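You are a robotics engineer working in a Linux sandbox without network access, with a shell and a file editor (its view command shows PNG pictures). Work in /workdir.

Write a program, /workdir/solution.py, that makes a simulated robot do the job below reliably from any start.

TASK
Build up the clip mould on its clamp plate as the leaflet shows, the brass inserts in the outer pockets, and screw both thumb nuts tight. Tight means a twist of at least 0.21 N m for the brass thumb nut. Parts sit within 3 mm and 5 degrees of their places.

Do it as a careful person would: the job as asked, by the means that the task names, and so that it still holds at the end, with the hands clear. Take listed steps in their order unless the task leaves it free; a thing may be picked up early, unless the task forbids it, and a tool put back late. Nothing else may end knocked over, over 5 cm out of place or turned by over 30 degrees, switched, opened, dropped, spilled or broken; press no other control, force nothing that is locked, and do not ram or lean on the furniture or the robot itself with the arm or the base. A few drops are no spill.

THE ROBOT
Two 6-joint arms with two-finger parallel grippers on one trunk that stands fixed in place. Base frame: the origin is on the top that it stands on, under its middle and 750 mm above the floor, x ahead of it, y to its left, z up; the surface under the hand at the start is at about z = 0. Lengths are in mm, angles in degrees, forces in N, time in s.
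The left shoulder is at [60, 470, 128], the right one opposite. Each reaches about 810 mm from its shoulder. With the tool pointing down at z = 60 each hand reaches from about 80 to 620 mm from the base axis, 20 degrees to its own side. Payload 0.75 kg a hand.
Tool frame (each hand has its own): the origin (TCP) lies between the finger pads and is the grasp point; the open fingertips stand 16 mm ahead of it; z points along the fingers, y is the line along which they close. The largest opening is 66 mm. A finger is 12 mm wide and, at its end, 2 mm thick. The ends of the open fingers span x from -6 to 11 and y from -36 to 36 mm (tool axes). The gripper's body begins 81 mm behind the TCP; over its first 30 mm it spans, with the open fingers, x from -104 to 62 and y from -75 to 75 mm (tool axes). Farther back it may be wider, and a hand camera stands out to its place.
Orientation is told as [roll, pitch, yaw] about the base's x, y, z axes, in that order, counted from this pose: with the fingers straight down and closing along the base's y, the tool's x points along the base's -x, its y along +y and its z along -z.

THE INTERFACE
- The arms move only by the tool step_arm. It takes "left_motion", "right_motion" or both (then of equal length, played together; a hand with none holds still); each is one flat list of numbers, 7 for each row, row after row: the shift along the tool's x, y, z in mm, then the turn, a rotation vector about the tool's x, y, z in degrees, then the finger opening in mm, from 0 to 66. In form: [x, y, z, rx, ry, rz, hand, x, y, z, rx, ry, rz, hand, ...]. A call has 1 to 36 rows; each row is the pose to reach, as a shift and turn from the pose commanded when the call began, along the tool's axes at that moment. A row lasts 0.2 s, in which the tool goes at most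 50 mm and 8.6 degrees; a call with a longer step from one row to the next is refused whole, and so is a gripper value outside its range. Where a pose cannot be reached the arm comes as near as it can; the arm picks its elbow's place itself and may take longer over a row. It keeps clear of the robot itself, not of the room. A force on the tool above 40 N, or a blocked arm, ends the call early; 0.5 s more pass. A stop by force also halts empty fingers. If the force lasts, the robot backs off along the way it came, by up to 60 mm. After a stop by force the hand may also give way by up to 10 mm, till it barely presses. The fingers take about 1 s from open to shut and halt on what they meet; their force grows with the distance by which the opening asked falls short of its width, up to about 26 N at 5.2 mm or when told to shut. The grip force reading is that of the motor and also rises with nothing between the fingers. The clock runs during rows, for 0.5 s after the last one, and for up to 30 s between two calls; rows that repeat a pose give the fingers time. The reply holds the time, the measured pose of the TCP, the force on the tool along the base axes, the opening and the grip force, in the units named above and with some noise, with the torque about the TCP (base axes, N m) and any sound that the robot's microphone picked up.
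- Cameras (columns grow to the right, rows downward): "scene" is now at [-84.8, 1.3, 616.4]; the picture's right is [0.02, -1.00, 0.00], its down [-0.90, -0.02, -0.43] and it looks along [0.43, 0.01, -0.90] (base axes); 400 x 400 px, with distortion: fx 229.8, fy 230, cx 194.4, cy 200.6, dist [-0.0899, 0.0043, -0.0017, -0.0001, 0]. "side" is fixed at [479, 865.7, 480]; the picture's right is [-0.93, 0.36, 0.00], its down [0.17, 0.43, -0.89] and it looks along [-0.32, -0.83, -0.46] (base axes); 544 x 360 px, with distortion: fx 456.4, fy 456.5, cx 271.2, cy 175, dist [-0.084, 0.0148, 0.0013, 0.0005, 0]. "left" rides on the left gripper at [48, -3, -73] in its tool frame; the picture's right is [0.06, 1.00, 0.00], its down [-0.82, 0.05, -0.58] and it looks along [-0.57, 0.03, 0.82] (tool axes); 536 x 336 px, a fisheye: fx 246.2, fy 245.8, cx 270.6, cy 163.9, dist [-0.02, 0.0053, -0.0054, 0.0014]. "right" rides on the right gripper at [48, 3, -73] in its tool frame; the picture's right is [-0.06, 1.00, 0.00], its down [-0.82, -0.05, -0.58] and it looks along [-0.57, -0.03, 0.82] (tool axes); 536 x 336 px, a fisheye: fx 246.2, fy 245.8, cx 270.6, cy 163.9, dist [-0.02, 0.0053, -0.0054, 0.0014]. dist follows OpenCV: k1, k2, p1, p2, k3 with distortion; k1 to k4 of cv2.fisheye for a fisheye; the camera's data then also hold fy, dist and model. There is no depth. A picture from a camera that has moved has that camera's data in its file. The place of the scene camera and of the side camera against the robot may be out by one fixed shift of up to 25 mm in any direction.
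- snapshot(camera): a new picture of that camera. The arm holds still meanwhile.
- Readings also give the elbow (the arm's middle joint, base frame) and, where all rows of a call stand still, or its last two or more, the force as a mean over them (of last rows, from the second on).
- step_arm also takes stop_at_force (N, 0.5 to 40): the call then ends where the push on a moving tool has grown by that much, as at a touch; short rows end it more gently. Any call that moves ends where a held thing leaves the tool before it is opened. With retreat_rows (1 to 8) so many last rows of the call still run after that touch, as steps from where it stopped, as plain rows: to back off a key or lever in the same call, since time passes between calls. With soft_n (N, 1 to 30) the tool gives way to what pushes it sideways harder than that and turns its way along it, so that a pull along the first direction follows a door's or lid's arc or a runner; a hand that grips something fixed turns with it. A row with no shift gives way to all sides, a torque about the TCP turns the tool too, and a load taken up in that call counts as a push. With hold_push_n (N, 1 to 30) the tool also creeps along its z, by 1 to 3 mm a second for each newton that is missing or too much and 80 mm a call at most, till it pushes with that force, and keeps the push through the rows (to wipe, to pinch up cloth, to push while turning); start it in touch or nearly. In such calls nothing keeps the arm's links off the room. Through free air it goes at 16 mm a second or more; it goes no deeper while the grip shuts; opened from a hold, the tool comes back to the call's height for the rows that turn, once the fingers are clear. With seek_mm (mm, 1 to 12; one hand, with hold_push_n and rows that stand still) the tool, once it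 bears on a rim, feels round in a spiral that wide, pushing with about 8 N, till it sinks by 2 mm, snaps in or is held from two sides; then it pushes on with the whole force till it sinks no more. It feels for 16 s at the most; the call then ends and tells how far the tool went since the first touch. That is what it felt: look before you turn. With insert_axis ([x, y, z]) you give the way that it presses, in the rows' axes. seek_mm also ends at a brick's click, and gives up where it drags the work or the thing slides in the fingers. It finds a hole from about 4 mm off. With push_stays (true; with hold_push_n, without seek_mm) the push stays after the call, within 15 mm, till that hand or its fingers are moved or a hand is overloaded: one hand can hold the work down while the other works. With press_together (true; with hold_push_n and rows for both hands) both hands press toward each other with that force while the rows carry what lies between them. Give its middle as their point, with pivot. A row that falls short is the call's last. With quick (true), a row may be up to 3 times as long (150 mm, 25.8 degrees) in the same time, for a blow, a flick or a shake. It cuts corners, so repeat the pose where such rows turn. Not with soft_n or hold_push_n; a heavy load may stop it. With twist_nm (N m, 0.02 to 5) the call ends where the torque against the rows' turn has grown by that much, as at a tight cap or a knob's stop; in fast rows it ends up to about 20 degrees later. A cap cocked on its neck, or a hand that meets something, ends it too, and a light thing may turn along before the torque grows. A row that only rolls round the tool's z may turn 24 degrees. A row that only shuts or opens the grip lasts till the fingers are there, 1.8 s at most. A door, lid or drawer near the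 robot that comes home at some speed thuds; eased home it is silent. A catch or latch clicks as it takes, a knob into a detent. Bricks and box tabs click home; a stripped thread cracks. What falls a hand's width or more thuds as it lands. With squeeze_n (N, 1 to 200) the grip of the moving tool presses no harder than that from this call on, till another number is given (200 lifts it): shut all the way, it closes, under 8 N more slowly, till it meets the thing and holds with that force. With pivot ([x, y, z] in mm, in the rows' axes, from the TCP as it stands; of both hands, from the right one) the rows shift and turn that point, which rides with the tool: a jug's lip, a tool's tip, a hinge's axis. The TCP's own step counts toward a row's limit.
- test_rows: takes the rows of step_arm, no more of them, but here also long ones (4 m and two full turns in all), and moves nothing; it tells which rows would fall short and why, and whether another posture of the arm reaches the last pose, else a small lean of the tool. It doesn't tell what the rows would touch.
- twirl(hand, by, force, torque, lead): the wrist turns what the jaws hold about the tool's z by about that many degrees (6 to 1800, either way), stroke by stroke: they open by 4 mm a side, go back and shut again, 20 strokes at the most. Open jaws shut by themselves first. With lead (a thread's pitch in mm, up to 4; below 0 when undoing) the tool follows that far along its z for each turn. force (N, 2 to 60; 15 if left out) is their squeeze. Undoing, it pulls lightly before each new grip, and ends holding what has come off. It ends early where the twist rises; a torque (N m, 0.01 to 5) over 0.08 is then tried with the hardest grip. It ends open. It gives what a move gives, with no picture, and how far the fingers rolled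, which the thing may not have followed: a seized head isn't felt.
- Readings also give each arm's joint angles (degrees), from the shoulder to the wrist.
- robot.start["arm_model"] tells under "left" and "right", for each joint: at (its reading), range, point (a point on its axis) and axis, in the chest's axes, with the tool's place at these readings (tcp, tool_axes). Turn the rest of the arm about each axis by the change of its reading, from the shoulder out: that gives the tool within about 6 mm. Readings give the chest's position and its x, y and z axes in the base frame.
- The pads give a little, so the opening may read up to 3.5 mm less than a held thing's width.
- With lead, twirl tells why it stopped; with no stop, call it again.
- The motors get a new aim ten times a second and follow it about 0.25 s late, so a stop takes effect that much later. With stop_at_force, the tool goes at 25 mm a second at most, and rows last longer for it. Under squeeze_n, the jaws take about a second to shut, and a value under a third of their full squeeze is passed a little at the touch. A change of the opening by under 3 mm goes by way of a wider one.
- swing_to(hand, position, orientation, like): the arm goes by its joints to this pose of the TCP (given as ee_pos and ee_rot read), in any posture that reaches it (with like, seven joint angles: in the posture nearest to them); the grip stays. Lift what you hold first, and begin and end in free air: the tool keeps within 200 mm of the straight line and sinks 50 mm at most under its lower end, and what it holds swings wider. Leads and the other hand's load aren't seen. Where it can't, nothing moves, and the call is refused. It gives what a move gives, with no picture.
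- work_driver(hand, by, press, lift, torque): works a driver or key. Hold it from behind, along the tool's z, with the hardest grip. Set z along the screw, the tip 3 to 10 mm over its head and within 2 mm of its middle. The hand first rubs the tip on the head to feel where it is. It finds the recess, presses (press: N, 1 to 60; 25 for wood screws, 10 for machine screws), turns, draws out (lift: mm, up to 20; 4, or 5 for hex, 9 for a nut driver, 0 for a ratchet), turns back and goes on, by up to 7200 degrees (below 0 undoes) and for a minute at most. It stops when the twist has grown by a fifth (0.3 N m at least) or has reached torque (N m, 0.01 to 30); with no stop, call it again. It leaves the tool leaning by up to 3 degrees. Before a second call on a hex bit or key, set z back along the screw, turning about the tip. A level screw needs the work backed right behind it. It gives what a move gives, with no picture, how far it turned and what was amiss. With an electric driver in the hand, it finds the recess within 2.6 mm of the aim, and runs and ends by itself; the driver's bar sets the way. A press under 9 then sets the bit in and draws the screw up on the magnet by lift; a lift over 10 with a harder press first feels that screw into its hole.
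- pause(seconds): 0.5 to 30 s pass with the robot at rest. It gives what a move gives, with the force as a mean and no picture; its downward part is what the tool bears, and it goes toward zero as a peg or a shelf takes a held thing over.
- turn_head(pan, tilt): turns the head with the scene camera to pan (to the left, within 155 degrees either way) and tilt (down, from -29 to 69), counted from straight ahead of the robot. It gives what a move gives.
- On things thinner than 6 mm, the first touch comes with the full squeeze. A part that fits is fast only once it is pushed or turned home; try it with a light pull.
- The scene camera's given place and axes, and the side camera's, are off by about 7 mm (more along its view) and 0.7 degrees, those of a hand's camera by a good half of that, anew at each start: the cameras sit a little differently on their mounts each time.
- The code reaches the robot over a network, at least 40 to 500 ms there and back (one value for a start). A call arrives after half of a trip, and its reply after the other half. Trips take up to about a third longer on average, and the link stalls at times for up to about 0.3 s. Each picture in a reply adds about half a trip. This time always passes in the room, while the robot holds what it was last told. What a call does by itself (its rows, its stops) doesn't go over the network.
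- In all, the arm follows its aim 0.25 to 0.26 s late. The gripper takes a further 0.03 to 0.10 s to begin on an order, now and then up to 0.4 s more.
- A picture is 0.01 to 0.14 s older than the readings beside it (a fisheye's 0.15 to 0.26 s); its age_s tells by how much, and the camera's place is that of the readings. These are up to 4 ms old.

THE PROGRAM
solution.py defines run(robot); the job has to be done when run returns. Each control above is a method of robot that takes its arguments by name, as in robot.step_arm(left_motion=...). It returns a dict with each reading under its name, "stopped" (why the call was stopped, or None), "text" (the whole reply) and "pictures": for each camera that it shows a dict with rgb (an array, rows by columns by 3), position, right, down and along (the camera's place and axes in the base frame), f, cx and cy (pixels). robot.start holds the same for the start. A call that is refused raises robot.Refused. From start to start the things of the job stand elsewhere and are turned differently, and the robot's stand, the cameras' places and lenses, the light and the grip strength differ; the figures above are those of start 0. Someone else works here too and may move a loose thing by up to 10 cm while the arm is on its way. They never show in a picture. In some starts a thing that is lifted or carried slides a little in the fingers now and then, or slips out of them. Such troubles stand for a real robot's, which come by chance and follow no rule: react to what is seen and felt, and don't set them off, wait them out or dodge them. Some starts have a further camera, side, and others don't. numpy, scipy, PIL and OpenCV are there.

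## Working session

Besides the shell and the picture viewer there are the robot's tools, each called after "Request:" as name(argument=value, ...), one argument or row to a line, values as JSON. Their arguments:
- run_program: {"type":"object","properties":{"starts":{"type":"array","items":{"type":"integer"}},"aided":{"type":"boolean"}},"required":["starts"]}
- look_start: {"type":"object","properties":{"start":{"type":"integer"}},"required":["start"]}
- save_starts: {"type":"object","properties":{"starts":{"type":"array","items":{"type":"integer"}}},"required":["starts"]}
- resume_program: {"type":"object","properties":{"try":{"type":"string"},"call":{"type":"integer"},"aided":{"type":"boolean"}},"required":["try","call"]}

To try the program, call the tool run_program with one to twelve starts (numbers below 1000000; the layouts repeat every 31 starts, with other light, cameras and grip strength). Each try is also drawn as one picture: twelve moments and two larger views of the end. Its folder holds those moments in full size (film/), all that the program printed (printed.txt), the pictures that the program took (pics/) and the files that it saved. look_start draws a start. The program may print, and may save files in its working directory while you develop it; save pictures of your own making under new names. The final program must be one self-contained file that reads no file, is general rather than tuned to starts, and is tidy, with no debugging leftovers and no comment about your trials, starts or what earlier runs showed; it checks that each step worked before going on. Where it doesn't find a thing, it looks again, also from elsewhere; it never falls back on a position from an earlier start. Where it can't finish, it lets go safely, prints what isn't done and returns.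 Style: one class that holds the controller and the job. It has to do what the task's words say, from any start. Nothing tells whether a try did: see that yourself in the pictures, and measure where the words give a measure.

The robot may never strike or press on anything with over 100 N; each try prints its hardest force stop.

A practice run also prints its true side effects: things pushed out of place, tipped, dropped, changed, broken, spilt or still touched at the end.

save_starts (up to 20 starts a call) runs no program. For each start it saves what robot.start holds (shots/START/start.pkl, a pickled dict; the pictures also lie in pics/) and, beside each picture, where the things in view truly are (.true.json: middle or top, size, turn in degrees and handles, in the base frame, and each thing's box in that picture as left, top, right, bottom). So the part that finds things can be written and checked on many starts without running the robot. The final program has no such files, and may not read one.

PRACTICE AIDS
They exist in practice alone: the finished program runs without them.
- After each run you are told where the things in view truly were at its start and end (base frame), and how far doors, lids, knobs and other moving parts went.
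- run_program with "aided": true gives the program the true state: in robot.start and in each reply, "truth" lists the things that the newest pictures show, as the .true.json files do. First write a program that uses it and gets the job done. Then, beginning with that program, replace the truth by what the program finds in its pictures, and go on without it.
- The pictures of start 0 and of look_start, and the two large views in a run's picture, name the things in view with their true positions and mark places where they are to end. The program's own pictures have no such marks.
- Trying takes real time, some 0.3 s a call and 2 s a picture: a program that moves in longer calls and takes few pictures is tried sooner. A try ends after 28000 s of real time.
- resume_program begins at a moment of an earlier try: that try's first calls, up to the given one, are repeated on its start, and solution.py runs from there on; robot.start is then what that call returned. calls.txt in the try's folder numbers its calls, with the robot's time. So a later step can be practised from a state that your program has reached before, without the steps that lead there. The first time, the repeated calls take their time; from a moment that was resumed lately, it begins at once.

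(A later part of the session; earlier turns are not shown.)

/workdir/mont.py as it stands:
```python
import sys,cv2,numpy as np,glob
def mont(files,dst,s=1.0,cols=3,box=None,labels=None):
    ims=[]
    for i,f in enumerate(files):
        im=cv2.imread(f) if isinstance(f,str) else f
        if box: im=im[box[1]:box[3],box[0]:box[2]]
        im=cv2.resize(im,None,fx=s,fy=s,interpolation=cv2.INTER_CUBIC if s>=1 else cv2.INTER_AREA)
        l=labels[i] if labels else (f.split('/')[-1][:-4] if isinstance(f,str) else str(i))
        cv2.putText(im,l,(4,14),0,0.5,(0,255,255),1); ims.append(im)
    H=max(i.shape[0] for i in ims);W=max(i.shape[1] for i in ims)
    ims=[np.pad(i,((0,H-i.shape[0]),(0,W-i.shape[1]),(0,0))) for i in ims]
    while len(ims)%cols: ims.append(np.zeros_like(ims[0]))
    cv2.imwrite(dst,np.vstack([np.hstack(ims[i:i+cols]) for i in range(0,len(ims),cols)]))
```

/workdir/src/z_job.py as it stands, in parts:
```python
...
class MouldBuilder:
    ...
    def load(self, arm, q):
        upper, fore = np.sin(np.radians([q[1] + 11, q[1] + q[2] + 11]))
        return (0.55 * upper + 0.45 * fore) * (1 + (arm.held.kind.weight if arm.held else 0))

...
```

Request:
run_program(
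  starts=[0,4,11],
)

```text
start 0: the program ran to its end; ended at 392 s after 153 calls; force stops 0; side effects: none; picture: runs/021_start0/film.png
truly, at the start (base frame, mm): blue spacer block middle [246.0, 312.0, 17.0], turned 83.0 degrees; yellow return spring middle [374.0, 81.0, 12.0], turned 87.0 degrees; thick black washer middle [442.0, -217.0, 16.0], turned -94.0 degrees; blue spacer block middle [117.0, 246.0, 17.0], turned 73.0 degrees; yellow return spring middle [192.0, 393.0, 12.0], turned -96.0 degrees; thick black washer middle [436.0, -320.0, 16.0], turned -94.0 degrees; red ejector plate middle [129.0, 45.0, 29.0], turned 103.0 degrees; pocketed core plate middle [368.0, 326.0, 9.0], turned -86.0 degrees; brass core insert middle [181.0, -133.0, 8.0], turned -84.0 degrees; black core insert middle [308.0, -179.0, 8.0], turned -106.0 degrees; black core insert middle [266.0, -273.0, 8.0], turned -105.0 degrees; brass core insert middle [290.0, -225.0, 8.0], turned -70.0 degrees; cavity cover plate middle [402.0, -75.0, 11.0], turned -166.0 degrees; copper sprue bush middle [108.0, -202.0, 12.0], turned -5.0 degrees; steel locating ring middle [450.0, -414.0, 5.0], turned 18.0 degrees; brass thumb nut middle [344.0, -357.0, 9.0], turned -36.0 degrees
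truly, at the end (base frame, mm): blue spacer block middle [265.0, -66.0, 33.0], turned 90.0 degrees; yellow return spring middle [374.0, 81.0, 12.0], turned 87.0 degrees; thick black washer middle [442.0, -217.0, 16.0], turned -94.0 degrees; blue spacer block middle [265.0, 66.0, 33.0], turned 90.0 degrees; yellow return spring middle [192.0, 393.0, 12.0], turned -96.0 degrees; thick black washer middle [436.0, -320.0, 16.0], turned -94.0 degrees; red ejector plate middle [265.0, 0.0, 45.0], turned 90.0 degrees; pocketed core plate middle [368.0, 326.0, 9.0], turned -86.0 degrees; brass core insert middle [181.0, -133.0, 8.0], turned -84.0 degrees; black core insert middle [308.0, -179.0, 8.0], turned -106.0 degrees; black core insert middle [266.0, -273.0, 8.0], turned -105.0 degrees; brass core insert middle [290.0, -225.0, 8.0], turned -70.0 degrees; cavity cover plate middle [402.0, -75.0, 11.0], turned -166.0 degrees; copper sprue bush middle [108.0, -202.0, 12.0], turned -5.0 degrees; steel locating ring middle [450.0, -414.0, 5.0], turned 18.0 degrees; brass thumb nut middle [344.0, -357.0, 9.0], turned -36.0 degrees
trouble no hand can get at it {'spring': 2, 'core plate': 1, 'brass insert': 2, 'black insert': 2, 'cover plate': 1, 'sprue bush': 1, 'locating ring': 1, 'washer': 2, 'thumb nut': 2}

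start 4: the program ran to its end; ended at 402 s after 177 calls; force stops 0; side effects: mould ejector is still touched; mould ejector does not stay where it was left; picture: runs/021_start4/film.png
truly, at the start (base frame, mm): blue spacer block middle [373.0, 251.0, 17.0], turned -54.0 degrees; yellow return spring middle [211.0, 283.0, 12.0], turned -171.0 degrees; thick black washer middle [494.0, -135.0, 16.0], turned -108.0 degrees; blue spacer block middle [-1.0, 208.0, 17.0], turned 53.0 degrees; yellow return spring middle [446.0, 400.0, 12.0], turned 114.0 degrees; thick black washer middle [462.0, -234.0, 16.0], turned -108.0 degrees; red ejector plate middle [137.0, 82.0, 29.0], turned -174.0 degrees; pocketed core plate middle [322.0, 455.0, 9.0], turned 76.0 degrees; brass core insert middle [146.0, -57.0, 8.0], turned -49.0 degrees; black core insert middle [402.0, 13.0, 8.0], turned -117.0 degrees; black core insert middle [60.0, -138.0, 8.0], turned -12.0 degrees; brass core insert middle [212.0, -90.0, 8.0], turned -66.0 degrees; cavity cover plate middle [417.0, 118.0, 11.0], turned 147.0 degrees; copper sprue bush middle [282.0, -131.0, 12.0], turned 173.0 degrees; steel locating ring middle [412.0, -50.0, 5.0], turned -24.0 degrees; brass thumb nut middle [351.0, -282.0, 9.0], turned -73.0 degrees
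truly, at the end (base frame, mm): blue spacer block middle [265.0, 34.0, 33.0], turned -90.0 degrees; yellow return spring middle [211.0, 283.0, 12.0], turned -171.0 degrees; thick black washer middle [494.0, -135.0, 16.0], turned -108.0 degrees; blue spacer block middle [265.0, 166.0, 33.0], turned 90.0 degrees; yellow return spring middle [446.0, 400.0, 12.0], turned 114.0 degrees; thick black washer middle [462.0, -234.0, 16.0], turned -108.0 degrees; red ejector plate middle [268.0, 100.0, 98.0], turned 90.0 degrees; pocketed core plate middle [322.0, 455.0, 9.0], turned 76.0 degrees; brass core insert middle [146.0, -57.0, 8.0], turned -49.0 degrees; black core insert middle [402.0, 13.0, 8.0], turned -117.0 degrees; black core insert middle [60.0, -138.0, 8.0], turned -12.0 degrees; brass core insert middle [212.0, -90.0, 8.0], turned -66.0 degrees; cavity cover plate middle [417.0, 118.0, 11.0], turned 147.0 degrees; copper sprue bush middle [282.0, -131.0, 12.0], turned 173.0 degrees; steel locating ring middle [412.0, -50.0, 5.0], turned -24.0 degrees; brass thumb nut middle [351.0, -282.0, 9.0], turned -73.0 degrees
trouble it is not between the fingers as it should be {'ejector plate': 1, 'spring': 2, 'core plate': 1, 'brass insert': 2, 'black insert': 2, 'cover plate': 1, 'sprue bush': 1, 'locating ring': 1, 'washer': 2, 'thumb nut': 2}

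start 11: the program ran to its end; ended at 408 s after 152 calls; force stops 1, the hardest at 53 N; side effects: none; picture: runs/021_start11/film.png
truly, at the start (base frame, mm): blue spacer block middle [232.0, 411.0, 17.0], turned 82.0 degrees; yellow return spring middle [383.0, 602.0, 12.0], turned -66.0 degrees; thick black washer middle [467.0, -35.0, 16.0], turned -91.0 degrees; blue spacer block middle [311.0, 408.0, 17.0], turned -54.0 degrees; yellow return spring middle [228.0, 587.0, 12.0], turned -24.0 degrees; thick black washer middle [465.0, -139.0, 16.0], turned -91.0 degrees; red ejector plate middle [172.0, 146.0, 29.0], turned 103.0 degrees; pocketed core plate middle [422.0, 337.0, 9.0], turned -89.0 degrees; brass core insert middle [195.0, 20.0, 8.0], turned -82.0 degrees; black core insert middle [266.0, -17.0, 8.0], turned -115.0 degrees; black core insert middle [168.0, -152.0, 8.0], turned 146.0 degrees; brass core insert middle [238.0, -125.0, 8.0], turned -9.0 degrees; cavity cover plate middle [439.0, 153.0, 11.0], turned 67.0 degrees; copper sprue bush middle [187.0, -43.0, 12.0], turned -12.0 degrees; steel locating ring middle [56.0, 136.0, 5.0], turned -79.0 degrees; brass thumb nut middle [392.0, -45.0, 9.0], turned -118.0 degrees
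truly, at the end (base frame, mm): blue spacer block middle [265.0, 266.0, 33.0], turned 90.0 degrees; yellow return spring middle [383.0, 602.0, 12.0], turned -66.0 degrees; thick black washer middle [467.0, -35.0, 16.0], turned -91.0 degrees; blue spacer block middle [265.0, 134.0, 33.0], turned -90.0 degrees; yellow return spring middle [228.0, 587.0, 12.0], turned -24.0 degrees; thick black washer middle [465.0, -139.0, 16.0], turned -91.0 degrees; red ejector plate middle [265.0, 200.0, 45.0], turned 90.0 degrees; pocketed core plate middle [422.0, 337.0, 9.0], turned -89.0 degrees; brass core insert middle [195.0, 20.0, 8.0], turned -82.0 degrees; black core insert middle [266.0, -17.0, 8.0], turned -115.0 degrees; black core insert middle [168.0, -152.0, 8.0], turned 146.0 degrees; brass core insert middle [238.0, -125.0, 8.0], turned -9.0 degrees; cavity cover plate middle [439.0, 153.0, 11.0], turned 67.0 degrees; copper sprue bush middle [187.0, -43.0, 12.0], turned -12.0 degrees; steel locating ring middle [56.0, 136.0, 5.0], turned -79.0 degrees; brass thumb nut middle [392.0, -45.0, 9.0], turned -118.0 degrees
trouble a place is out of reach {'spring': 2, 'core plate': 1, 'brass insert': 2, 'black insert': 2, 'cover plate': 1, 'sprue bush': 1, 'locating ring': 1, 'washer': 2, 'thumb nut': 2}
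```

```bash
cd /workdir; for s in 0 4 11; do echo == $s; cat runs/021_start$s/printed.txt | tail -5; grep -E "MISHAP|END|STOPPED|=====|NOTE" runs/021_start$s/dbg.txt | cut -c1-150 | head -60; done
```

```text
== 0
trouble no hand can get at it {'spring': 2, 'core plate': 1, 'brass insert': 2, 'black insert': 2, 'cover plate': 1, 'sprue bush': 1, 'locating ring': 1, 'washer': 2, 'thumb nut': 2}
[42 181s] ===== spacer
[67 252s] ===== spacer
[107 367s] ===== ejector plate
[116 397s] MISHAP RuntimeError('it is not between the fingers as it should be')
[140 458s] ===== spring
[144 481s] MISHAP RuntimeError('it is not where it was')
[145 484s] MISHAP RuntimeError('no hand can get at it')
[146 487s] MISHAP RuntimeError('no hand can get at it')
[147 489s] MISHAP RuntimeError('no hand can get at it')
[148 491s] MISHAP RuntimeError('no hand can get at it')
[149 494s] MISHAP RuntimeError('no hand can get at it')
[150 496s] MISHAP RuntimeError('no hand can get at it')
[151 498s] MISHAP RuntimeError('no hand can get at it')
[152 501s] MISHAP RuntimeError('no hand can get at it')
[153 503s] MISHAP RuntimeError('no hand can get at it')
[153 503s] END RuntimeError(RuntimeError('no hand can get at it'))
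== 4
trouble it is not between the fingers as it should be {'ejector plate': 1, 'spring': 2, 'core plate': 1, 'brass insert': 2, 'black insert': 2, 'cover plate': 1, 'sprue bush': 1, 'locating ring': 1, 'washer': 2, 'thumb nut': 2}
[38 167s] ===== spacer
[61 235s] ===== spacer
[85 292s] ===== ejector plate
[119 390s] MISHAP RuntimeError('it does not go in')
[149 477s] MISHAP RuntimeError('it is not between the fingers as it should be')
[153 486s] MISHAP RuntimeError('it is not between the fingers as it should be')
[157 494s] MISHAP RuntimeError('it is not between the fingers as it should be')
[161 502s] MISHAP RuntimeError('it is not between the fingers as it should be')
[165 510s] MISHAP RuntimeError('it is not between the fingers as it should be')
[169 518s] MISHAP RuntimeError('it is not between the fingers as it should be')
[173 525s] MISHAP RuntimeError('it is not between the fingers as it should be')
[177 532s] MISHAP RuntimeError('it is not between the fingers as it should be')
[177 532s] END RuntimeError(RuntimeError('it is not between the fingers as it should be'))
== 11
trouble a place is out of reach {'spring': 2, 'core plate': 1, 'brass insert': 2, 'black insert': 2, 'cover plate': 1, 'sprue bush': 1, 'locating ring': 1, 'washer': 2, 'thumb nut': 2}
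[38 164s] ===== spacer
[70 238s] ===== spacer
[93 305s] ===== ejector plate
[115 376s] STOPPED step_arm stopped in row 4 (left hand): the force on the tool passed its limit at 53 N (the readings are from after the stop); the c
[115 376s] MISHAP RuntimeError('stopped in row 4 (left hand): the force on the tool passed its limit at 53 N (the readings are from after the stop); t
[125 407s] MISHAP RuntimeError('it is not between the fingers as it should be')
[129 414s] ===== spring
[133 435s] MISHAP RuntimeError('it is not where it was')
[138 456s] MISHAP RuntimeError('it is not where it was')
[145 486s] MISHAP RuntimeError('it is not where it was')
[146 490s] MISHAP RuntimeError('a place is out of reach')
[147 493s] MISHAP RuntimeError('a place is out of reach')
[148 495s] MISHAP RuntimeError('a place is out of reach')
[149 497s] MISHAP RuntimeError('a place is out of reach')
[150 499s] MISHAP RuntimeError('a place is out of reach')
[151 501s] MISHAP RuntimeError('a place is out of reach')
[152 503s] MISHAP RuntimeError('a place is out of reach')
[152 503s] END RuntimeError(RuntimeError('a place is out of reach'))
```

```bash
cd /workdir && sed -n '/things/,$p' runs/021_start0/dbg.txt | cut -c1-220
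```

```text
[42 181s] things [('ejector plate', 128.0, 43.0), ('spacer', 114.0, 243.0), ('core plate', 366.0, 326.0), ('spring', 375.0, 83.0), ('spacer', 243.0, 310.0), ('spring', 186.0, 392.0), ('spring', 189.0, -145.0), ('brass in
[42 181s] CHECKPOINT map
[42 181s] ===== spacer
[42 181s] plan spacer left [114. 243.] cost 0.1 w 56.0 lean 0 turn 180 (66.0, 0, 16) up True
[45 194s]   fit 231 moved [ 0.4 -0.1 -1.4  0.1 -0.3  0.3] share 1.00 n 127 rms 0.24 stray 0.6
[45 194s]   fit 142 moved [0. 0. 0. 0. 0. 0.] share 0.00 n 0 rms 0.00 stray 0.0
[45 194s]   fit 86 moved [0. 0. 0. 0. 0. 0.] share 0.00 n 0 rms 1.00 stray 0.0
[45 198s] plan spacer left [114. 242.] cost 0.1 w 56.0 lean 0 turn 180 (66.0, 0, 16) up True
[47 205s]   fit 231 moved [ 0.3 -1.1  0.8  0.   0.1  0.1] share 0.90 n 125 rms 0.39 stray 1.6
[49 207s] gripping at [ 0.42  0.02  0.68 -0.1   0.27  0.02]
[50 209s] opening 55.6 56.0
[52 214s]   fit 231 moved [-0.4  0.3  0.5  0.1  0.2 -0.1] share 0.85 n 100 rms 0.35 stray 0.7
[52 214s]   fit 231 moved [-0.4  0.3  0.5  0.1  0.2 -0.1] share 0.85 n 99 rms 0.35 stray 0.4
[52 214s] held [ 2.89 -0.05 32.13 -0.09  0.39  0.17] seating 0.2 turn 180 best 0.1 left
[54 221s]   fit 231 moved [ 0.   0.   0.1  0.1 -0.2 -0.1] share 0.90 n 104 rms 0.36 stray 0.2
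[54 222s]   fit 231 moved [ 0.   0.   0.2  0.1 -0.2 -0.1] share 0.90 n 104 rms 0.36 stray 0.1
[54 222s]   fit 710 moved [-0.1 -0.4  0.4 -0.1 -0.1  0.1] share 0.91 n 204 rms 0.36 stray 0.9
[54 222s] seen True [ -1.47   0.58 110.43   0.09  -0.17   0.01]
[56 226s]   fit 231 moved [-0.   0.   0.1  0.1 -0.   0. ] share 0.91 n 105 rms 0.34 stray 0.1
[56 226s]   fit 231 moved [-0.   0.   0.1  0.1 -0.   0. ] share 0.91 n 105 rms 0.34 stray 0.1
[56 227s]   fit 710 moved [ 0.2 -0.2 -0.3 -0.1 -0.1  0. ] share 0.88 n 205 rms 0.37 stray 0.8
[56 227s] seen True [ -0.48   0.13 101.87   0.09  -0.17   0.28]
[56 227s] settled [ -0.48   0.13 101.87   0.09  -0.17   0.28]
[57 229s] at 96.3 [-0.35 -0.82 91.48  0.04  0.14 -0.23]
[59 234s] at 71.5 [-0.04 -0.27 68.54 -0.1  -0.05  0.16]
[61 241s] at 6.0 [-0.41  0.14  3.65  0.13 -0.17  0.06]
[62 243s] down [-0.06  0.37 -0.61  0.11 -0.09 -0.27]
[63 244s]   fit 231 moved [-0.1 -0.  -0.1  0.   0.3  0.1] share 0.69 n 80 rms 0.33 stray 0.3
[63 245s]   fit 231 moved [-0.1 -0.  -0.2  0.   0.3  0.1] share 0.70 n 81 rms 0.34 stray 0.1
[63 245s]   fit 710 moved [ 0.7 -1.   0.6 -0.2  0.1  0.1] share 0.76 n 159 rms 0.42 stray 1.8
[63 245s] seen True [ 0.59 -0.38 -1.12 -0.01  0.3  -0.28]
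[67 252s]   fit 710 moved [-0.1  0.3  0.3 -0.1 -0.   0. ] share 0.87 n 279 rms 0.34 stray 0.7
[67 252s]   fit 231 moved [-0.2  0.1 -0.8 -0.6 -0.9 -0.1] share 0.98 n 80 rms 0.26 stray 0.9
[67 252s]   fit 231 moved [ 0.5 -0.4 -0.6  0.4 -0.1 -0.2] share 0.10 n 13 rms 0.36 stray 0.8
[67 252s]   fit 231 moved [-1.1 -0.7  1.1  0.7 -1.7 -0.3] share 0.22 n 30 rms 0.36 stray 2.0
[67 252s]   fit 231 moved [-0.1  0.6 -3.2 -0.5  0.1 -0.1] share 0.88 n 88 rms 0.53 stray 2.2
[67 252s] inspect spacer 0.98 80 [-0.21  0.14 -0.77 -0.58 -0.89 -0.11]
[67 252s] CHECKPOINT spacer1
[67 252s] ===== spacer
[67 252s] plan spacer left [243. 310.] cost 5.1 w 26.0 lean 0 turn 180 (-66.0, 0, 16) up True
[69 260s]   fit 231 moved [ 0.5 -2.4  0.6 -0.1  0.  -0.2] share 0.97 n 113 rms 0.26 stray 0.6
[69 260s]   fit 142 moved [0. 0. 0. 0. 0. 0.] share 0.00 n 0 rms 1.00 stray 0.0
[69 260s]   fit 86 moved [0. 0. 0. 0. 0. 0.] share 0.00 n 0 rms 1.00 stray 0.0
[69 266s] plan spacer left [245. 311.] cost 5.1 w 26.0 lean 0 turn 180 (-66.0, 0, 16) up True
[71 273s]   fit 231 moved [ 0.2 -0.1  0.9 -0.2  0.1 -0. ] share 0.97 n 120 rms 0.33 stray 1.2
[72 274s] gripping at [ 0.19  0.88  0.09 -0.04  0.12  0.11]
[73 276s] opening 25.4 26.0
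[75 279s]   fit 231 moved [-0.1 -0.5  0.5 -0.2  0.1  0.1] share 0.92 n 102 rms 0.33 stray 0.7
[75 279s]   fit 231 moved [-0.1 -0.6  0.6 -0.3  0.1  0.1] share 0.92 n 102 rms 0.32 stray 0.3
[75 279s] held [-0.11  3.26 32.68 -0.24  0.08 89.97] seating inf turn 0 best 0.1 right
[75 282s] relay (np.float64(1.1323603945042315), 100, -60, 240)
[77 291s]   fit 231 moved [-0.  -0.1 -0.  -0.2  0.1  0.2] share 0.93 n 102 rms 0.41 stray 0.3
[77 291s]   fit 231 moved [-0.1 -0.1 -0.  -0.2  0.1  0.2] share 0.93 n 102 rms 0.41 stray 0.2
[79 295s] set down [-0.7   0.31 -1.41  0.04  0.   -0.12]
[82 298s] plan spacer right [101. -60.] cost 0.1 w 56.0 lean 0 turn 180 (-66.0, 0, 16) up True
[85 309s]   fit 231 moved [-1.7 -2.6 -0.9  0.   0.  -0.3] share 0.99 n 127 rms 0.21 stray 0.7
[85 309s]   fit 142 moved [11.4  0.   0.5 -0.1 -0.   0.3] share 0.75 n 6 rms 0.14 stray 0.9
[85 309s]   fit 86 moved [0. 0. 0. 0. 0. 0.] share 0.00 n 0 rms 1.00 stray 0.0
[85 319s] plan spacer right [ 99. -56.] cost 0.1 w 56.0 lean 0 turn 180 (-66.0, 0, 16) up True
[87 326s]   fit 231 moved [-0.1 -0.3  0.4  0.   0.1  0. ] share 1.00 n 136 rms 0.30 stray 0.6
[89 328s] gripping at [-0.11  0.43 -0.57 -0.02  0.02  0.02]
[90 329s] opening 55.9 56.0
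[92 333s]   fit 231 moved [-0.2 -0.   0.8  0.1  0.2 -0.2] share 0.95 n 115 rms 0.29 stray 0.8
[92 333s]   fit 231 moved [-0.2 -0.   0.9  0.2  0.2 -0.2] share 0.95 n 115 rms 0.29 stray 0.3
[92 333s] held [ 3.17 -0.37 32.99 -0.23  0.14  0.06] seating 0.2 turn 0 best 0.1 right
[94 338s]   fit 231 moved [-0.1  0.2 -2.9  0.3 -0.2 -0.1] share 0.88 n 108 rms 0.46 stray 2.9
[94 339s]   fit 231 moved [ 0.2  0.  -3.6  0.  -0.  -0.1] share 0.87 n 108 rms 0.34 stray 1.0
[94 339s]   fit 941 moved [ 0.3  0.9 -0.2  0.   0.   0. ] share 0.95 n 269 rms 0.34 stray 0.8
[94 339s] seen True [ -0.6   -0.12 109.62   0.32  -0.18   0.15]
[96 343s]   fit 231 moved [ 0.2 -0.2 -0.7 -0.2  0.1  0. ] share 0.88 n 108 rms 0.34 stray 0.7
[96 343s]   fit 231 moved [ 0.2 -0.2 -0.8 -0.2  0.2  0. ] share 0.87 n 108 rms 0.34 stray 0.3
[96 343s]   fit 941 moved [-0.  0. -0.  0.  0. -0.] share 0.94 n 283 rms 0.37 stray 0.2
[96 343s] seen True [  0.07   0.44 102.11   0.04  -0.05   0.12]
[96 343s] settled [  0.07   0.44 102.11   0.04  -0.05   0.12]
[97 345s] at 96.3 [-0.56  1.11 91.91  0.02 -0.04  0.1 ]
[99 350s] at 71.5 [ 0.13  0.42 66.81  0.17 -0.19 -0.26]
[101 356s] at 6.0 [0.32 0.45 1.18 0.01 0.07 0.01]
[102 358s] down [ 0.77  0.3  -1.04  0.09 -0.21  0.12]
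[103 360s]   fit 231 moved [-0.   0.   0.  -0.   0.2 -0.1] share 0.72 n 90 rms 0.33 stray 0.2
[103 360s]   fit 231 moved [-0.   0.  -0.  -0.   0.3 -0.1] share 0.72 n 90 rms 0.33 stray 0.1
[103 360s]   fit 941 moved [-0.3  0.6  0.  -0.1  0.2 -0. ] share 0.78 n 211 rms 0.41 stray 1.2
[103 360s] seen True [ 1.05 -0.15 -1.22  0.19 -0.08  0.01]
[107 367s]   fit 941 moved [ 0.2 -0.2  0.4 -0.1 -0.1 -0. ] share 0.91 n 345 rms 0.37 stray 0.7
[107 367s]   fit 231 moved [ 0.2 -0.1 -0.9 -0.2  1.  -0. ] share 0.98 n 81 rms 0.27 stray 0.9
[107 367s]   fit 231 moved [-2.2 -0.2 -1.3  0.3 -3.3  0.1] share 0.13 n 17 rms 0.29 stray 3.3
[107 367s]   fit 231 moved [-0.5 -0.  -0.6 -0.1 -0.4  0.5] share 0.11 n 14 rms 0.54 stray 0.7
[107 367s]   fit 231 moved [ 0.2  0.1 -2.8 -0.1 -0.1 -0.1] share 0.79 n 76 rms 0.51 stray 1.9
[107 367s] inspect spacer 0.98 81 [ 0.22 -0.1  -0.91 -0.15  1.   -0.04]
[107 367s] CHECKPOINT spacer0
[107 367s] ===== ejector plate
[107 367s] plan ejector plate left [130.  41.] cost 0.0 w 56.0 lean 0 turn 180 (0, 0, 16) up True
[110 376s]   fit 438 moved [ 2.1  0.1  1.  -0.   0.2 -0.7] share 0.79 n 177 rms 0.37 stray 1.3
[110 376s]   fit 142 moved [13.2  0.   0.5  0.1 -0.  -0.4] share 1.00 n 13 rms 0.05 stray 1.0
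[110 376s]   fit 86 moved [ 3.7 -0.2  0.1  0.1 -0.1 -0.4] share 1.00 n 62 rms 0.17 stray 0.4
[110 383s] plan ejector plate left [129.  43.] cost 0.0 w 56.0 lean 0 turn 180 (0, 0, 16) up True
[112 390s]   fit 438 moved [-0.4 -0.4 -0.2 -0.2 -0.1  0.1] share 0.76 n 190 rms 0.37 stray 1.2
[113 391s] gripping at [ 0.23 -0.19 -0.69 -0.03 -0.2  -0.2 ]
[114 393s] opening 55.6 56.0
[116 397s] MISHAP RuntimeError('it is not between the fingers as it should be')
[121 403s]   fit 142 moved [11.1  2.8  0.3  0.   0.  -0.3] share 1.00 n 29 rms 0.13 stray 0.9
[121 403s]   fit 86 moved [ 0.5 -5.1  0.3 -0.  -0.1 -0.3] share 1.00 n 74 rms 0.17 stray 0.5
[121 408s] plan ejector plate left [128.  43.] cost 0.0 w 56.0 lean 0 turn 180 (0, 0, 16) up True
[123 415s]   fit 438 moved [ 0.2 -0.7  0.8 -0.1  0.2  0. ] share 0.81 n 186 rms 0.34 stray 1.2
[123 415s]   fit 142 moved [12.4  0.   0.5  0.1 -0.  -0.4] share 1.00 n 12 rms 0.05 stray 1.0
[123 415s]   fit 86 moved [-0.1  6.1 -0.4 -0.  -0.1 -0.4] share 1.00 n 63 rms 0.19 stray 0.6
[123 423s] plan ejector plate left [129.  43.] cost 0.0 w 56.0 lean 0 turn 180 (0, 0, 16) up True
[125 430s]   fit 438 moved [-0.2 -0.5 -0.2 -0.1 -0.1  0.1] share 0.75 n 185 rms 0.36 stray 1.0
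[126 431s] gripping at [-0.06  0.25 -0.67 -0.04 -0.07  0.12]
[127 432s] opening 55.6 56.0
[129 435s]   fit 438 moved [0.2 0.  0.3 0.1 0.  0.1] share 0.72 n 154 rms 0.39 stray 0.3
[129 436s]   fit 438 moved [0.1 0.  0.3 0.  0.1 0.1] share 0.71 n 153 rms 0.38 stray 0.2
[129 436s] held [ 6.96  0.07 18.63 -0.05  0.21 -0.1 ] seating 4.1 turn 180 best 4.2 left
[131 441s]   fit 438 moved [ 0.1  0.1 -0.2  0.1 -0.1 -0.2] share 0.69 n 150 rms 0.39 stray 0.3
[131 441s]   fit 438 moved [ 0.1  0.1 -0.2  0.1 -0.1 -0.2] share 0.69 n 150 rms 0.39 stray 0.2
[131 441s]   fit 1172 moved [-0.1 -0.6  0.1 -0.   0.  -0. ] share 0.98 n 32 rms 0.39 stray 0.6
[131 441s] seen True [-0.18 -0.15 52.83  0.13  0.22  0.28]
[133 445s]   fit 438 moved [ 0.2 -0.1 -0.  -0.  -0.3  0. ] share 0.73 n 155 rms 0.41 stray 0.3
[133 446s]   fit 438 moved [ 0.2 -0.1  0.  -0.1 -0.3  0. ] share 0.72 n 155 rms 0.39 stray 0.1
[133 446s]   fit 1172 moved [ 0.9  0.  -0.6 -0.2 -0.1  0. ] share 0.95 n 128 rms 0.40 stray 1.8
[133 446s] seen True [ 0.25 -0.29 21.2  -0.13  0.09 -0.14]
[133 446s] settled [ 0.25 -0.29 21.2  -0.13  0.09 -0.14]
[134 448s] at 16.0 [ 0.17 -0.4  11.37 -0.19 -0.23 -0.11]
[135 449s] down [ 0.18 -0.29  0.4  -0.03 -0.2  -0.02]
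[136 451s]   fit 438 moved [-0.  -0.   0.3  0.  -0.2 -0. ] share 0.65 n 139 rms 0.35 stray 0.4
[136 451s]   fit 438 moved [-0.1 -0.   0.3  0.  -0.2 -0. ] share 0.65 n 139 rms 0.35 stray 0.1
[136 451s]   fit 1172 moved [-0.1 -0.3 -0.2 -0.1  0.   0.1] share 0.89 n 145 rms 0.39 stray 0.9
[136 451s] seen True [ 0.01 -0.48  0.81 -0.04 -0.34 -0.1 ]
[140 457s]   fit 1172 moved [-0.   0.5 -0.1  0.   0.  -0.1] share 0.93 n 240 rms 0.36 stray 0.9
[140 457s]   fit 438 moved [-0.6  0.3  0.3 -0.5  1.1  0. ] share 0.84 n 168 rms 0.31 stray 1.1
[140 458s]   fit 438 moved [ 0.5 -1.2 -0.8 -2.9  2.1  0.1] share 0.51 n 114 rms 0.45 stray 2.8
[140 458s] inspect ejector plate 0.84 168 [-0.55  0.35  0.33 -0.55  1.1   0.03]
[140 458s] CHECKPOINT ejector0
[140 458s] ===== spring
[140 458s] plan spring left [186. 392.] cost 0.0 w 14.0 lean 0 turn 330 (0, 20, 25.5) up True
[142 464s]   fit 71 moved [ 2.6  0.4  0.1 -0.  -0.  -0. ] share 0.97 n 42 rms 0.26 stray 0.3
[142 464s]   fit 142 moved [11.4 -0.8  0.4 -0.1  0.1  0.2] share 0.83 n 27 rms 0.52 stray 0.9
[142 464s]   fit 86 moved [0. 0. 0. 0. 0. 0.] share 0.00 n 0 rms 1.00 stray 0.0
[142 472s] plan spring left [189. 392.] cost 0.0 w 14.0 lean 0 turn 330 (0, 20, 25.5) up True
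[144 478s]   fit 71 moved [ 0.4 -0.1  0.9  0.   0.1 -0. ] share 0.94 n 49 rms 0.43 stray 1.0
[144 478s]   fit 142 moved [0. 0. 0. 0. 0. 0.] share 0.00 n 0 rms 1.00 stray 0.0
[144 478s]   fit 86 moved [0. 0. 0. 0. 0. 0.] share 0.00 n 0 rms 1.00 stray 0.0
[144 481s] MISHAP RuntimeError('it is not where it was')
[145 484s] MISHAP RuntimeError('no hand can get at it')
[146 487s] MISHAP RuntimeError('no hand can get at it')
[147 489s] MISHAP RuntimeError('no hand can get at it')
[148 491s] MISHAP RuntimeError('no hand can get at it')
[149 494s] MISHAP RuntimeError('no hand can get at it')
[150 496s] MISHAP RuntimeError('no hand can get at it')
[151 498s] MISHAP RuntimeError('no hand can get at it')
[152 501s] MISHAP RuntimeError('no hand can get at it')
[153 503s] MISHAP RuntimeError('no hand can get at it')
[153 503s] END RuntimeError(RuntimeError('no hand can get at it'))
```

```bash
cd /workdir && grep things runs/021_start*/dbg.txt; cat > tx.py <<'E'
import pickle,sys
C,F=pickle.load(open(f'runs/{sys.argv[1]}/log.pkl','rb'))
a,b=map(int,sys.argv[2].split(','))
for i in range(a,b+1):
    n,kw,r=C[i-1]
    h='left' if 'left_motion' in kw or kw.get('camera')=='left' else 'right'
    m=kw.get(h+'_motion')
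    print(i,n,h,'' if m is None else f'{len(m)//7} rows last {[round(x,1) for x in m[-7:]]}',{k:v for k,v in kw.items() if 'motion' not in k},*[(k,r.get(h+'_'+k)) for k in ('ee_pos','force','opening','grip_force')] if m else '',r.get('stopped') or '',[ (k,r[k]) for k in r if not k.startswith(('left','right','chest','head','text','stopped','truth','clock'))] if m else '')
E
python tx.py 021_start0 112,118; cat ov.py; ls runs/021_start0/pics | head -80 | tr '\n' ' '
```

```text
runs/021_start0/dbg.txt:[42 181s] things [('ejector plate', 128.0, 43.0), ('spacer', 114.0, 243.0), ('core plate', 366.0, 326.0), ('spring', 375.0, 83.0), ('spacer', 243.0, 310.0), ('spring', 186.0, 392.0), ('spring', 189.0, -145.0), ('brass insert', 291.0, -226.0), ('brass insert', 181.0, -134.0), ('thumb nut', 154.0, -364.0), ('black insert', 269.0, -275.0), ('black insert', 311.0, -176.0), ('sprue bush', 109.0, -203.0), ('cover plate', 400.0, -78.0), ('stand', 439.0, -270.0), ('locating ring', 452.0, -415.0), ('thumb nut', 346.0, -359.0), ('washer', 437.0, -321.0), ('washer', 442.0, -218.0)]
runs/021_start11/dbg.txt:[38 164s] things [('thumb nut', 372.0, -124.0), ('black insert', 171.0, -152.0), ('sprue bush', 191.0, -42.0), ('stand', 468.0, -88.0), ('washer', 466.0, -142.0), ('washer', 468.0, -35.0), ('thumb nut', 394.0, -45.0), ('black insert', 270.0, -17.0), ('brass insert', 241.0, -127.0), ('spacer', 314.0, 409.0), ('spacer', 235.0, 411.0), ('locating ring', 58.0, 135.0), ('spring', 229.0, 587.0), ('spring', 385.0, 602.0), ('core plate', 424.0, 334.0), ('cover plate', 440.0, 151.0), ('ejector plate', 174.0, 145.0), ('brass insert', 197.0, 18.0)]
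runs/021_start4/dbg.txt:[38 167s] things [('black insert', 60.0, -137.0), ('brass insert', 147.0, -55.0), ('brass insert', 214.0, -88.0), ('stand', 479.0, -184.0), ('washer', 463.0, -235.0), ('black insert', 405.0, 17.0), ('washer', 495.0, -136.0), ('locating ring', 414.0, -51.0), ('black insert', 253.0, -470.0), ('thumb nut', 313.0, -178.0), ('thumb nut', 352.0, -282.0), ('sprue bush', 284.0, -130.0), ('core plate', 324.0, 454.0), ('spacer', 374.0, 253.0), ('spacer', -3.0, 211.0), ('spring', 443.0, 402.0), ('ejector plate', 135.0, 79.0), ('cover plate', 417.0, 113.0), ('spring', 212.0, 280.0)]
112 snapshot left  {'camera': 'left'}  
113 step_arm left 6 rows last [0.9, -1.2, 34.6, 0.0, 0.1, 0.1, 66.0] {} ('ee_pos', [126.2, 31.1, 15.7]) ('force', [0.1, -2.0, 3.7]) ('opening', 65.9) ('grip_force', 0.1)  []
114 step_arm left 2 rows last [0.0, 0.0, 0.0, 0.0, 0.0, 0.0, 0.0] {'squeeze_n': 200} ('ee_pos', [126.2, 31.6, 14.3]) ('force', [-2.0, 2.2, 5.5]) ('opening', 55.6) ('grip_force', 25.7)  []
115 step_arm left 6 rows last [-7.4, 1.6, -45.1, 0.1, -2.5, -0.3, 0.0] {} ('ee_pos', [126.3, 30.8, 39.9]) ('force', [0.5, -0.9, -0.2]) ('opening', 45.1) ('grip_force', 26.1)  []
116 snapshot left  {'camera': 'left'}  
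117 step_arm left 2 rows last [0.0, 0.0, 0.0, 0.0, 0.0, 0.0, 0.0] {} ('ee_pos', [126.4, 30.5, 40.4]) ('force', [-0.2, -0.2, 0.1]) ('opening', 45.1) ('grip_force', 25.9)  []
118 step_arm left 2 rows last [0.0, 0.0, 0.0, 0.0, 0.0, 0.0, 66.0] {} ('ee_pos', [126.5, 29.8, 41.9]) ('force', [0.7, 1.5, -5.6]) ('opening', 65.9) ('grip_force', 0.1)  []
# overlay fits: python ov.py RUN [from to] [scale]
import sys,pickle,glob,cv2,numpy as np
from mont import mont
run=sorted(glob.glob(f'/workdir/runs/{sys.argv[1]}*'))[0]
CALLS,FITS=pickle.load(open(run+'/log.pkl','rb'))
sel=[int(x) for x in sys.argv[2].split(',')] if len(sys.argv)>2 and sys.argv[2]!='all' else None
s=float(sys.argv[3]) if len(sys.argv)>3 else 1.5
box=[int(x) for x in sys.argv[4].split(',')] if len(sys.argv)>4 else (90,0,450,260)
cols=int(sys.argv[5]) if len(sys.argv)>5 else 3
fs={int(f.split('/')[-1].split('_')[0]):f for f in glob.glob(run+'/pics/*.png')}
snaps=[i+1 for i,c in enumerate(CALLS) if c[0]=='snapshot'];keys=sorted(k for k in fs if k>0)[-len(snaps):]
ims=[];lab=[]
for n,k in zip(snaps,keys):
    if sel and not (n in sel if len(sel)!=2 else sel[0]<=n<=sel[1]): continue
    im=cv2.imread(fs[k]);im=(255*(im/255.)**.8).astype(np.uint8);im=cv2.resize(im,None,fx=s,fy=s,interpolation=cv2.INTER_CUBIC)
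    for j,f in enumerate([f for f in FITS if f[0]==n]):
        for p,w in zip(f[1],f[2]): cv2.circle(im,tuple(int(round(x*16)) for x in (p+.5)*s-.5),10,[(0,255,0),(255,0,255),(255,255,0),(0,128,255)][j%4],-1,cv2.LINE_AA,4)
    ims.append(im[int(box[1]*s):int(box[3]*s),int(box[0]*s):int(box[2]*s)].copy());lab.append(str(n))
mont(ims,'/workdir/v/a.png',1,cols,labels=lab)
000_left.json 000_left.png 000_right.json 000_right.png 000_scene.json 000_scene.png 000_side.json 000_side.png 005_scene.json 005_scene.png 009_right.json 009_right.png 012_right.json 012_right.png 015_right.json 015_right.png 019_left.json 019_left.png 022_left.json 022_left.png 025_left.json 025_left.png 029_left.json 029_left.png 032_left.json 032_left.png 035_left.json 035_left.png 038_left.json 038_left.png 041_left.json 041_left.png 044_left.json 044_left.png 047_left.json 047_left.png 051_right.json 051_right.png 054_right.json 054_right.png 057_right.json 057_right.png 060_right.json 060_right.png 064_left.json 064_left.png 067_left.json 067_left.png 072_left.json 072_left.png 075_left.json 075_left.png 077_left.json 077_left.png 085_left.json 085_left.png 089_left.json 089_left.png 092_left.json 092_left.png 094_left.json 094_left.png 099_left.json 099_left.png 101_left.json 101_left.png 111_right.json 111_right.png 114_right.json 114_right.png 119_right.json 119_right.png 121_right.json 121_right.png 123_right.json 123_right.png 131_right.json 131_right.png 135_right.json 135_right.png 
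```

```bash
cd /workdir && sed -n '/===== ejector/,$p' runs/021_start4/dbg.txt | cut -c1-150 | grep -v "fit 142\|fit 86" | head -120
```

```text
[85 292s] ===== ejector plate
[85 292s] plan ejector plate left [134.  77.] cost 0.3 w 56.0 lean 0 turn 0 (0, 0, 16) up True
[87 296s]   fit 438 moved [ 1.3  2.3  1.3  0.2 -0.4 -0.1] share 0.83 n 203 rms 0.32 stray 2.0
[87 302s] plan ejector plate left [135.  79.] cost 0.3 w 56.0 lean 0 turn 0 (0, 0, 16) up True
[89 308s]   fit 438 moved [ 0.7  0.3  0.9 -0.   0.1  0. ] share 0.76 n 182 rms 0.37 stray 1.6
[90 310s] gripping at [-0.06  0.01 -0.76 -0.16  0.08 -0.19]
[91 312s] opening 55.5 56.0
[93 316s]   fit 438 moved [-0.7  0.   0.4 -0.   0.2 -0. ] share 0.74 n 156 rms 0.41 stray 0.8
[93 316s]   fit 438 moved [-0.7  0.   0.5 -0.   0.2 -0. ] share 0.75 n 156 rms 0.41 stray 0.2
[93 316s] held [ 7.62  0.13 18.89  0.04  0.05  0.03] seating 3.8 turn 180 best 4.2 left
[95 325s]   fit 438 moved [-0.1  0.  -0.   0.1  0.2 -0.1] share 0.74 n 155 rms 0.36 stray 0.2
[95 326s]   fit 438 moved [-0.2  0.  -0.   0.1  0.2 -0.1] share 0.74 n 155 rms 0.36 stray 0.1
[95 326s]   fit 1172 moved [ 0.1 -0.1 -0.3  0.  -0.   0. ] share 0.84 n 12 rms 0.50 stray 0.4
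[95 326s]   fit 1172 moved [ 1.2 -0.1 -0.2  0.  -0.   0. ] share 0.82 n 11 rms 0.47 stray 0.4
[95 326s] seen False [ 0.48  0.39 55.22  0.17  0.13 -0.15]
[101 341s]   fit 438 moved [ 0.1  0.  -0.1  0.  -0.1 -0. ] share 0.75 n 158 rms 0.36 stray 0.2
[101 341s]   fit 438 moved [ 0.1  0.  -0.1  0.  -0.1 -0. ] share 0.75 n 158 rms 0.36 stray 0.1
[101 341s]   fit 1172 moved [ 1.  11.2  0.1  0.1 -0.   0.9] share 0.49 n 23 rms 0.29 stray 1.1
[101 341s]   fit 1172 moved [ 1.7 12.3 -0.4  0.  -0.  -1.3] share 0.67 n 34 rms 0.54 stray 1.2
[101 341s] seen True [ 0.47 11.75 54.88  0.    0.02  1.11]
[103 345s]   fit 438 moved [ 1.3 -0.2  2.3 -0.3  1.1  0.3] share 0.38 n 79 rms 0.47 stray 2.8
[103 346s]   fit 438 moved [-0.8 -0.3  0.  -0.5  8.5  0.4] share 0.64 n 135 rms 0.44 stray 1.5
[103 346s]   fit 1172 moved [-6.7  0.8 -0.3  0.   0.1  0.1] share 0.70 n 86 rms 0.51 stray 4.8
[103 346s] seen True [-6.47  3.36 26.55 -0.24  8.14  0.59]
[106 349s] settled [-0.65  0.52 23.55  0.4  -0.09  0.09]
[107 351s] at 16.0 [ 0.18 -0.67 15.96  0.17 -0.17 -0.09]
[108 360s]   stirred 1.5 [ 0.39 -1.41 14.49 -0.17 -0.02  0.55]
[109 366s]   stirred 2.5 [ 0.6  -2.07 12.07 -0.65  0.18  1.2 ]
[110 368s] down [ 1.21 -1.64  7.49 -0.04 -0.24  0.77]
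[111 370s]   fit 438 moved [-0.2 -0.4  0.2 -0.5  0.8  0.9] share 0.44 n 93 rms 0.44 stray 1.2
[111 371s]   fit 438 moved [-1.6 -0.1  1.4 -0.2  5.1  0.9] share 0.59 n 123 rms 0.42 stray 1.2
[111 371s]   fit 1172 moved [-0.5  0.1  0.   0.1  0.   0.1] share 0.73 n 97 rms 0.41 stray 1.0
[111 371s] seen True [-0.83 -1.66  8.76 -0.18  4.89  1.61]
[115 379s]   fit 438 moved [-0.   0.   0.2 -0.1 -0.6  0.2] share 0.72 n 149 rms 0.33 stray 0.5
[115 380s]   fit 438 moved [-0.1  0.   0.2 -0.1 -0.6  0.2] share 0.72 n 151 rms 0.35 stray 0.3
[115 380s]   fit 1172 moved [ 0.   0.  -0.1  0.  -0.  -0. ] share 0.67 n 8 rms 0.55 stray 0.2
[115 380s]   fit 1172 moved [ 0.3 -0.5 -0.1  0.  -0.   0.1] share 0.79 n 8 rms 0.54 stray 0.2
[115 380s] seen False [-1.34 -0.27 51.87 -0.05 -0.18  0.08]
[119 390s] MISHAP RuntimeError('it does not go in')
[121 393s] held [  5.7   -0.04  18.91   0.61 -13.02  -1.33] seating 12.6 turn 180 best 4.2 left
[121 395s] relay (np.float64(4.086211564003531), 300, 300, 330)
[123 401s]   fit 438 moved [ 0.  -0.   0.1  0.  -0.1 -0. ] share 0.68 n 143 rms 0.35 stray 0.1
[123 401s]   fit 438 moved [-0.5  0.   0.1  0.1 -0.6 -0. ] share 0.71 n 147 rms 0.42 stray 0.2
[125 406s] set down [ 0.37  0.27 -0.17 -0.11 -0.35  0.82]
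[128 411s] plan ejector plate left [300. 300.] cost 0.0 w 56.0 lean 0 turn 0 (0, 0, 16) up True
[130 414s]   fit 438 moved [-0.4 -0.   1.5  0.1 -0.2 -0.5] share 0.79 n 180 rms 0.33 stray 1.7
[130 421s] plan ejector plate left [299. 300.] cost 0.0 w 56.0 lean 0 turn 0 (0, 0, 16) up True
[132 428s]   fit 438 moved [0.4 0.2 0.6 0.1 0.2 0.1] share 0.79 n 188 rms 0.38 stray 1.2
[133 429s] gripping at [ 0.19 -0.15 -0.43 -0.09  0.14  0.06]
[134 431s] opening 55.5 56.0
[136 434s]   fit 438 moved [-0.9 -0.   0.3 -0.1  0.2  0.2] share 0.72 n 151 rms 0.39 stray 1.0
[136 435s]   fit 438 moved [-1.  -0.   0.3 -0.1  0.2  0.2] share 0.72 n 151 rms 0.38 stray 0.3
[136 435s] held [ 7.65  0.1  18.67  0.08  0.09 -0.21] seating 4.1 turn 180 best 4.2 left
[138 441s]   fit 438 moved [ 0.   0.1 -0.1  0.1 -0.  -0. ] share 0.75 n 156 rms 0.36 stray 0.2
[138 441s]   fit 438 moved [ 0.   0.1 -0.1  0.1 -0.  -0. ] share 0.75 n 156 rms 0.36 stray 0.1
[138 441s]   fit 1172 moved [ 2.5  5.8 -0.1 -0.1 -0.  -1.1] share 0.50 n 18 rms 0.53 stray 0.9
[138 441s]   fit 1172 moved [ 1.7 11.7 -0.3 -0.  -0.  -1.8] share 0.62 n 32 rms 0.42 stray 1.3
[138 441s] seen True [ 2.23 10.88 54.09  0.05  0.01  1.75]
[140 446s]   fit 438 moved [ 1.5 -0.1  2.1  0.2  1.2  0.3] share 0.39 n 81 rms 0.48 stray 2.8
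[140 446s]   fit 438 moved [-0.7 -0.3 -0.1 -0.2  8.7  0.3] share 0.62 n 133 rms 0.40 stray 1.5
[140 446s]   fit 1172 moved [-6.1  0.8 -0.1 -0.   0.1  0. ] share 0.57 n 68 rms 0.46 stray 4.6
[140 446s] seen True [-5.47  3.14 26.58  0.05  8.28  0.48]
[143 450s] settled [-0.28 -0.16 22.7   0.29 -0.37 -0.18]
[144 451s] at 16.0 [ 0.36 -1.09 15.61  0.15 -0.31 -0.3 ]
[145 458s]   stirred 1.5 [ 0.46 -1.43 15.17 -0.2  -0.16  0.19]
[146 465s]   stirred 2.5 [ 0.8  -2.05 14.54 -0.71 -0.15  0.94]
[147 474s]   stirred 3.5 [ 0.7  -3.01 10.09 -1.49  0.19  1.7 ]
[148 475s] down [ 1.84 -2.58  7.7   0.17 -0.38  0.14]
[149 477s]   fit 438 moved [-1.   0.2  0.5  0.7  1.2  0.8] share 0.41 n 85 rms 0.48 stray 1.7
[149 477s]   fit 438 moved [-2.   0.2  0.8  0.6  2.2  1.3] share 0.47 n 96 rms 0.46 stray 1.3
[149 477s] MISHAP RuntimeError('it is not between the fingers as it should be')
[151 481s] held [ 5.39  0.24 19.9   0.25 -8.65 -0.46] seating 10.9 turn 180 best 4.2 left
[153 485s]   fit 438 moved [-1.7  0.8 -0.6  1.1  1.   0.9] share 0.47 n 99 rms 0.45 stray 2.5
[153 486s]   fit 438 moved [-2.   0.6  0.   0.8  1.8  1.2] share 0.48 n 99 rms 0.45 stray 1.5
[153 486s] MISHAP RuntimeError('it is not between the fingers as it should be')
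[155 490s] held [ 5.39  0.24 19.9   0.25 -8.65 -0.46] seating 10.9 turn 180 best 4.2 left
[157 494s]   fit 438 moved [-1.7  0.8 -0.6  1.2  1.   0.9] share 0.45 n 95 rms 0.46 stray 2.5
[157 494s]   fit 438 moved [-6.  -0.5  2.8 -0.2  0.4  0.6] share 0.41 n 83 rms 0.45 stray 2.0
[157 494s] MISHAP RuntimeError('it is not between the fingers as it should be')
[159 498s] held [ 5.39  0.24 19.9   0.25 -8.65 -0.46] seating 10.9 turn 180 best 4.2 left
[161 502s]   fit 438 moved [-1.6  0.8 -0.7  1.2  0.9  0.9] share 0.44 n 94 rms 0.44 stray 2.5
[161 502s]   fit 438 moved [-5.6 -0.5  2.7  0.1  0.8  0.6] share 0.41 n 85 rms 0.46 stray 1.9
[161 502s] MISHAP RuntimeError('it is not between the fingers as it should be')
[163 506s] held [ 5.39  0.24 19.9   0.25 -8.65 -0.46] seating 10.9 turn 180 best 4.2 left
[165 510s]   fit 438 moved [-1.6  0.8 -0.8  1.2  0.9  0.9] share 0.44 n 94 rms 0.43 stray 2.5
[165 510s]   fit 438 moved [-4.6 -0.3  2.2  0.1  1.5  1. ] share 0.43 n 88 rms 0.40 stray 1.7
[165 510s] MISHAP RuntimeError('it is not between the fingers as it should be')
[167 513s] held [ 5.39  0.24 19.9   0.25 -8.65 -0.46] seating 10.9 turn 180 best 4.2 left
[169 518s]   fit 438 moved [-1.6  0.8 -0.6  1.2  0.9  0.9] share 0.44 n 92 rms 0.43 stray 2.5
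[169 518s]   fit 438 moved [-5.7 -0.5  2.7 -0.1  0.3  0.5] share 0.40 n 82 rms 0.45 stray 1.9
[169 518s] MISHAP RuntimeError('it is not between the fingers as it should be')
[171 522s] held [ 5.39  0.24 19.9   0.25 -8.65 -0.46] seating 10.9 turn 180 best 4.2 left
[173 525s]   fit 438 moved [-1.5  0.8 -0.8  1.2  0.9  0.8] share 0.44 n 92 rms 0.45 stray 2.5
[173 525s]   fit 438 moved [-4.4 -0.3  2.1  0.3  1.4  0.9] share 0.44 n 89 rms 0.43 stray 1.6
[173 525s] MISHAP RuntimeError('it is not between the fingers as it should be')
[175 528s] held [ 5.39  0.24 19.9   0.25 -8.65 -0.46] seating 10.9 turn 180 best 4.2 left
[177 532s]   fit 438 moved [-1.7  0.8 -0.6  1.1  0.9  0.8] share 0.46 n 97 rms 0.46 stray 2.4
[177 532s]   fit 438 moved [-4.6 -0.3  2.2  0.2  1.4  0.9] share 0.43 n 89 rms 0.39 stray 1.6
[177 532s] MISHAP RuntimeError('it is not between the fingers as it should be')
[177 532s] END RuntimeError(RuntimeError('it is not between the fingers as it should be'))
```

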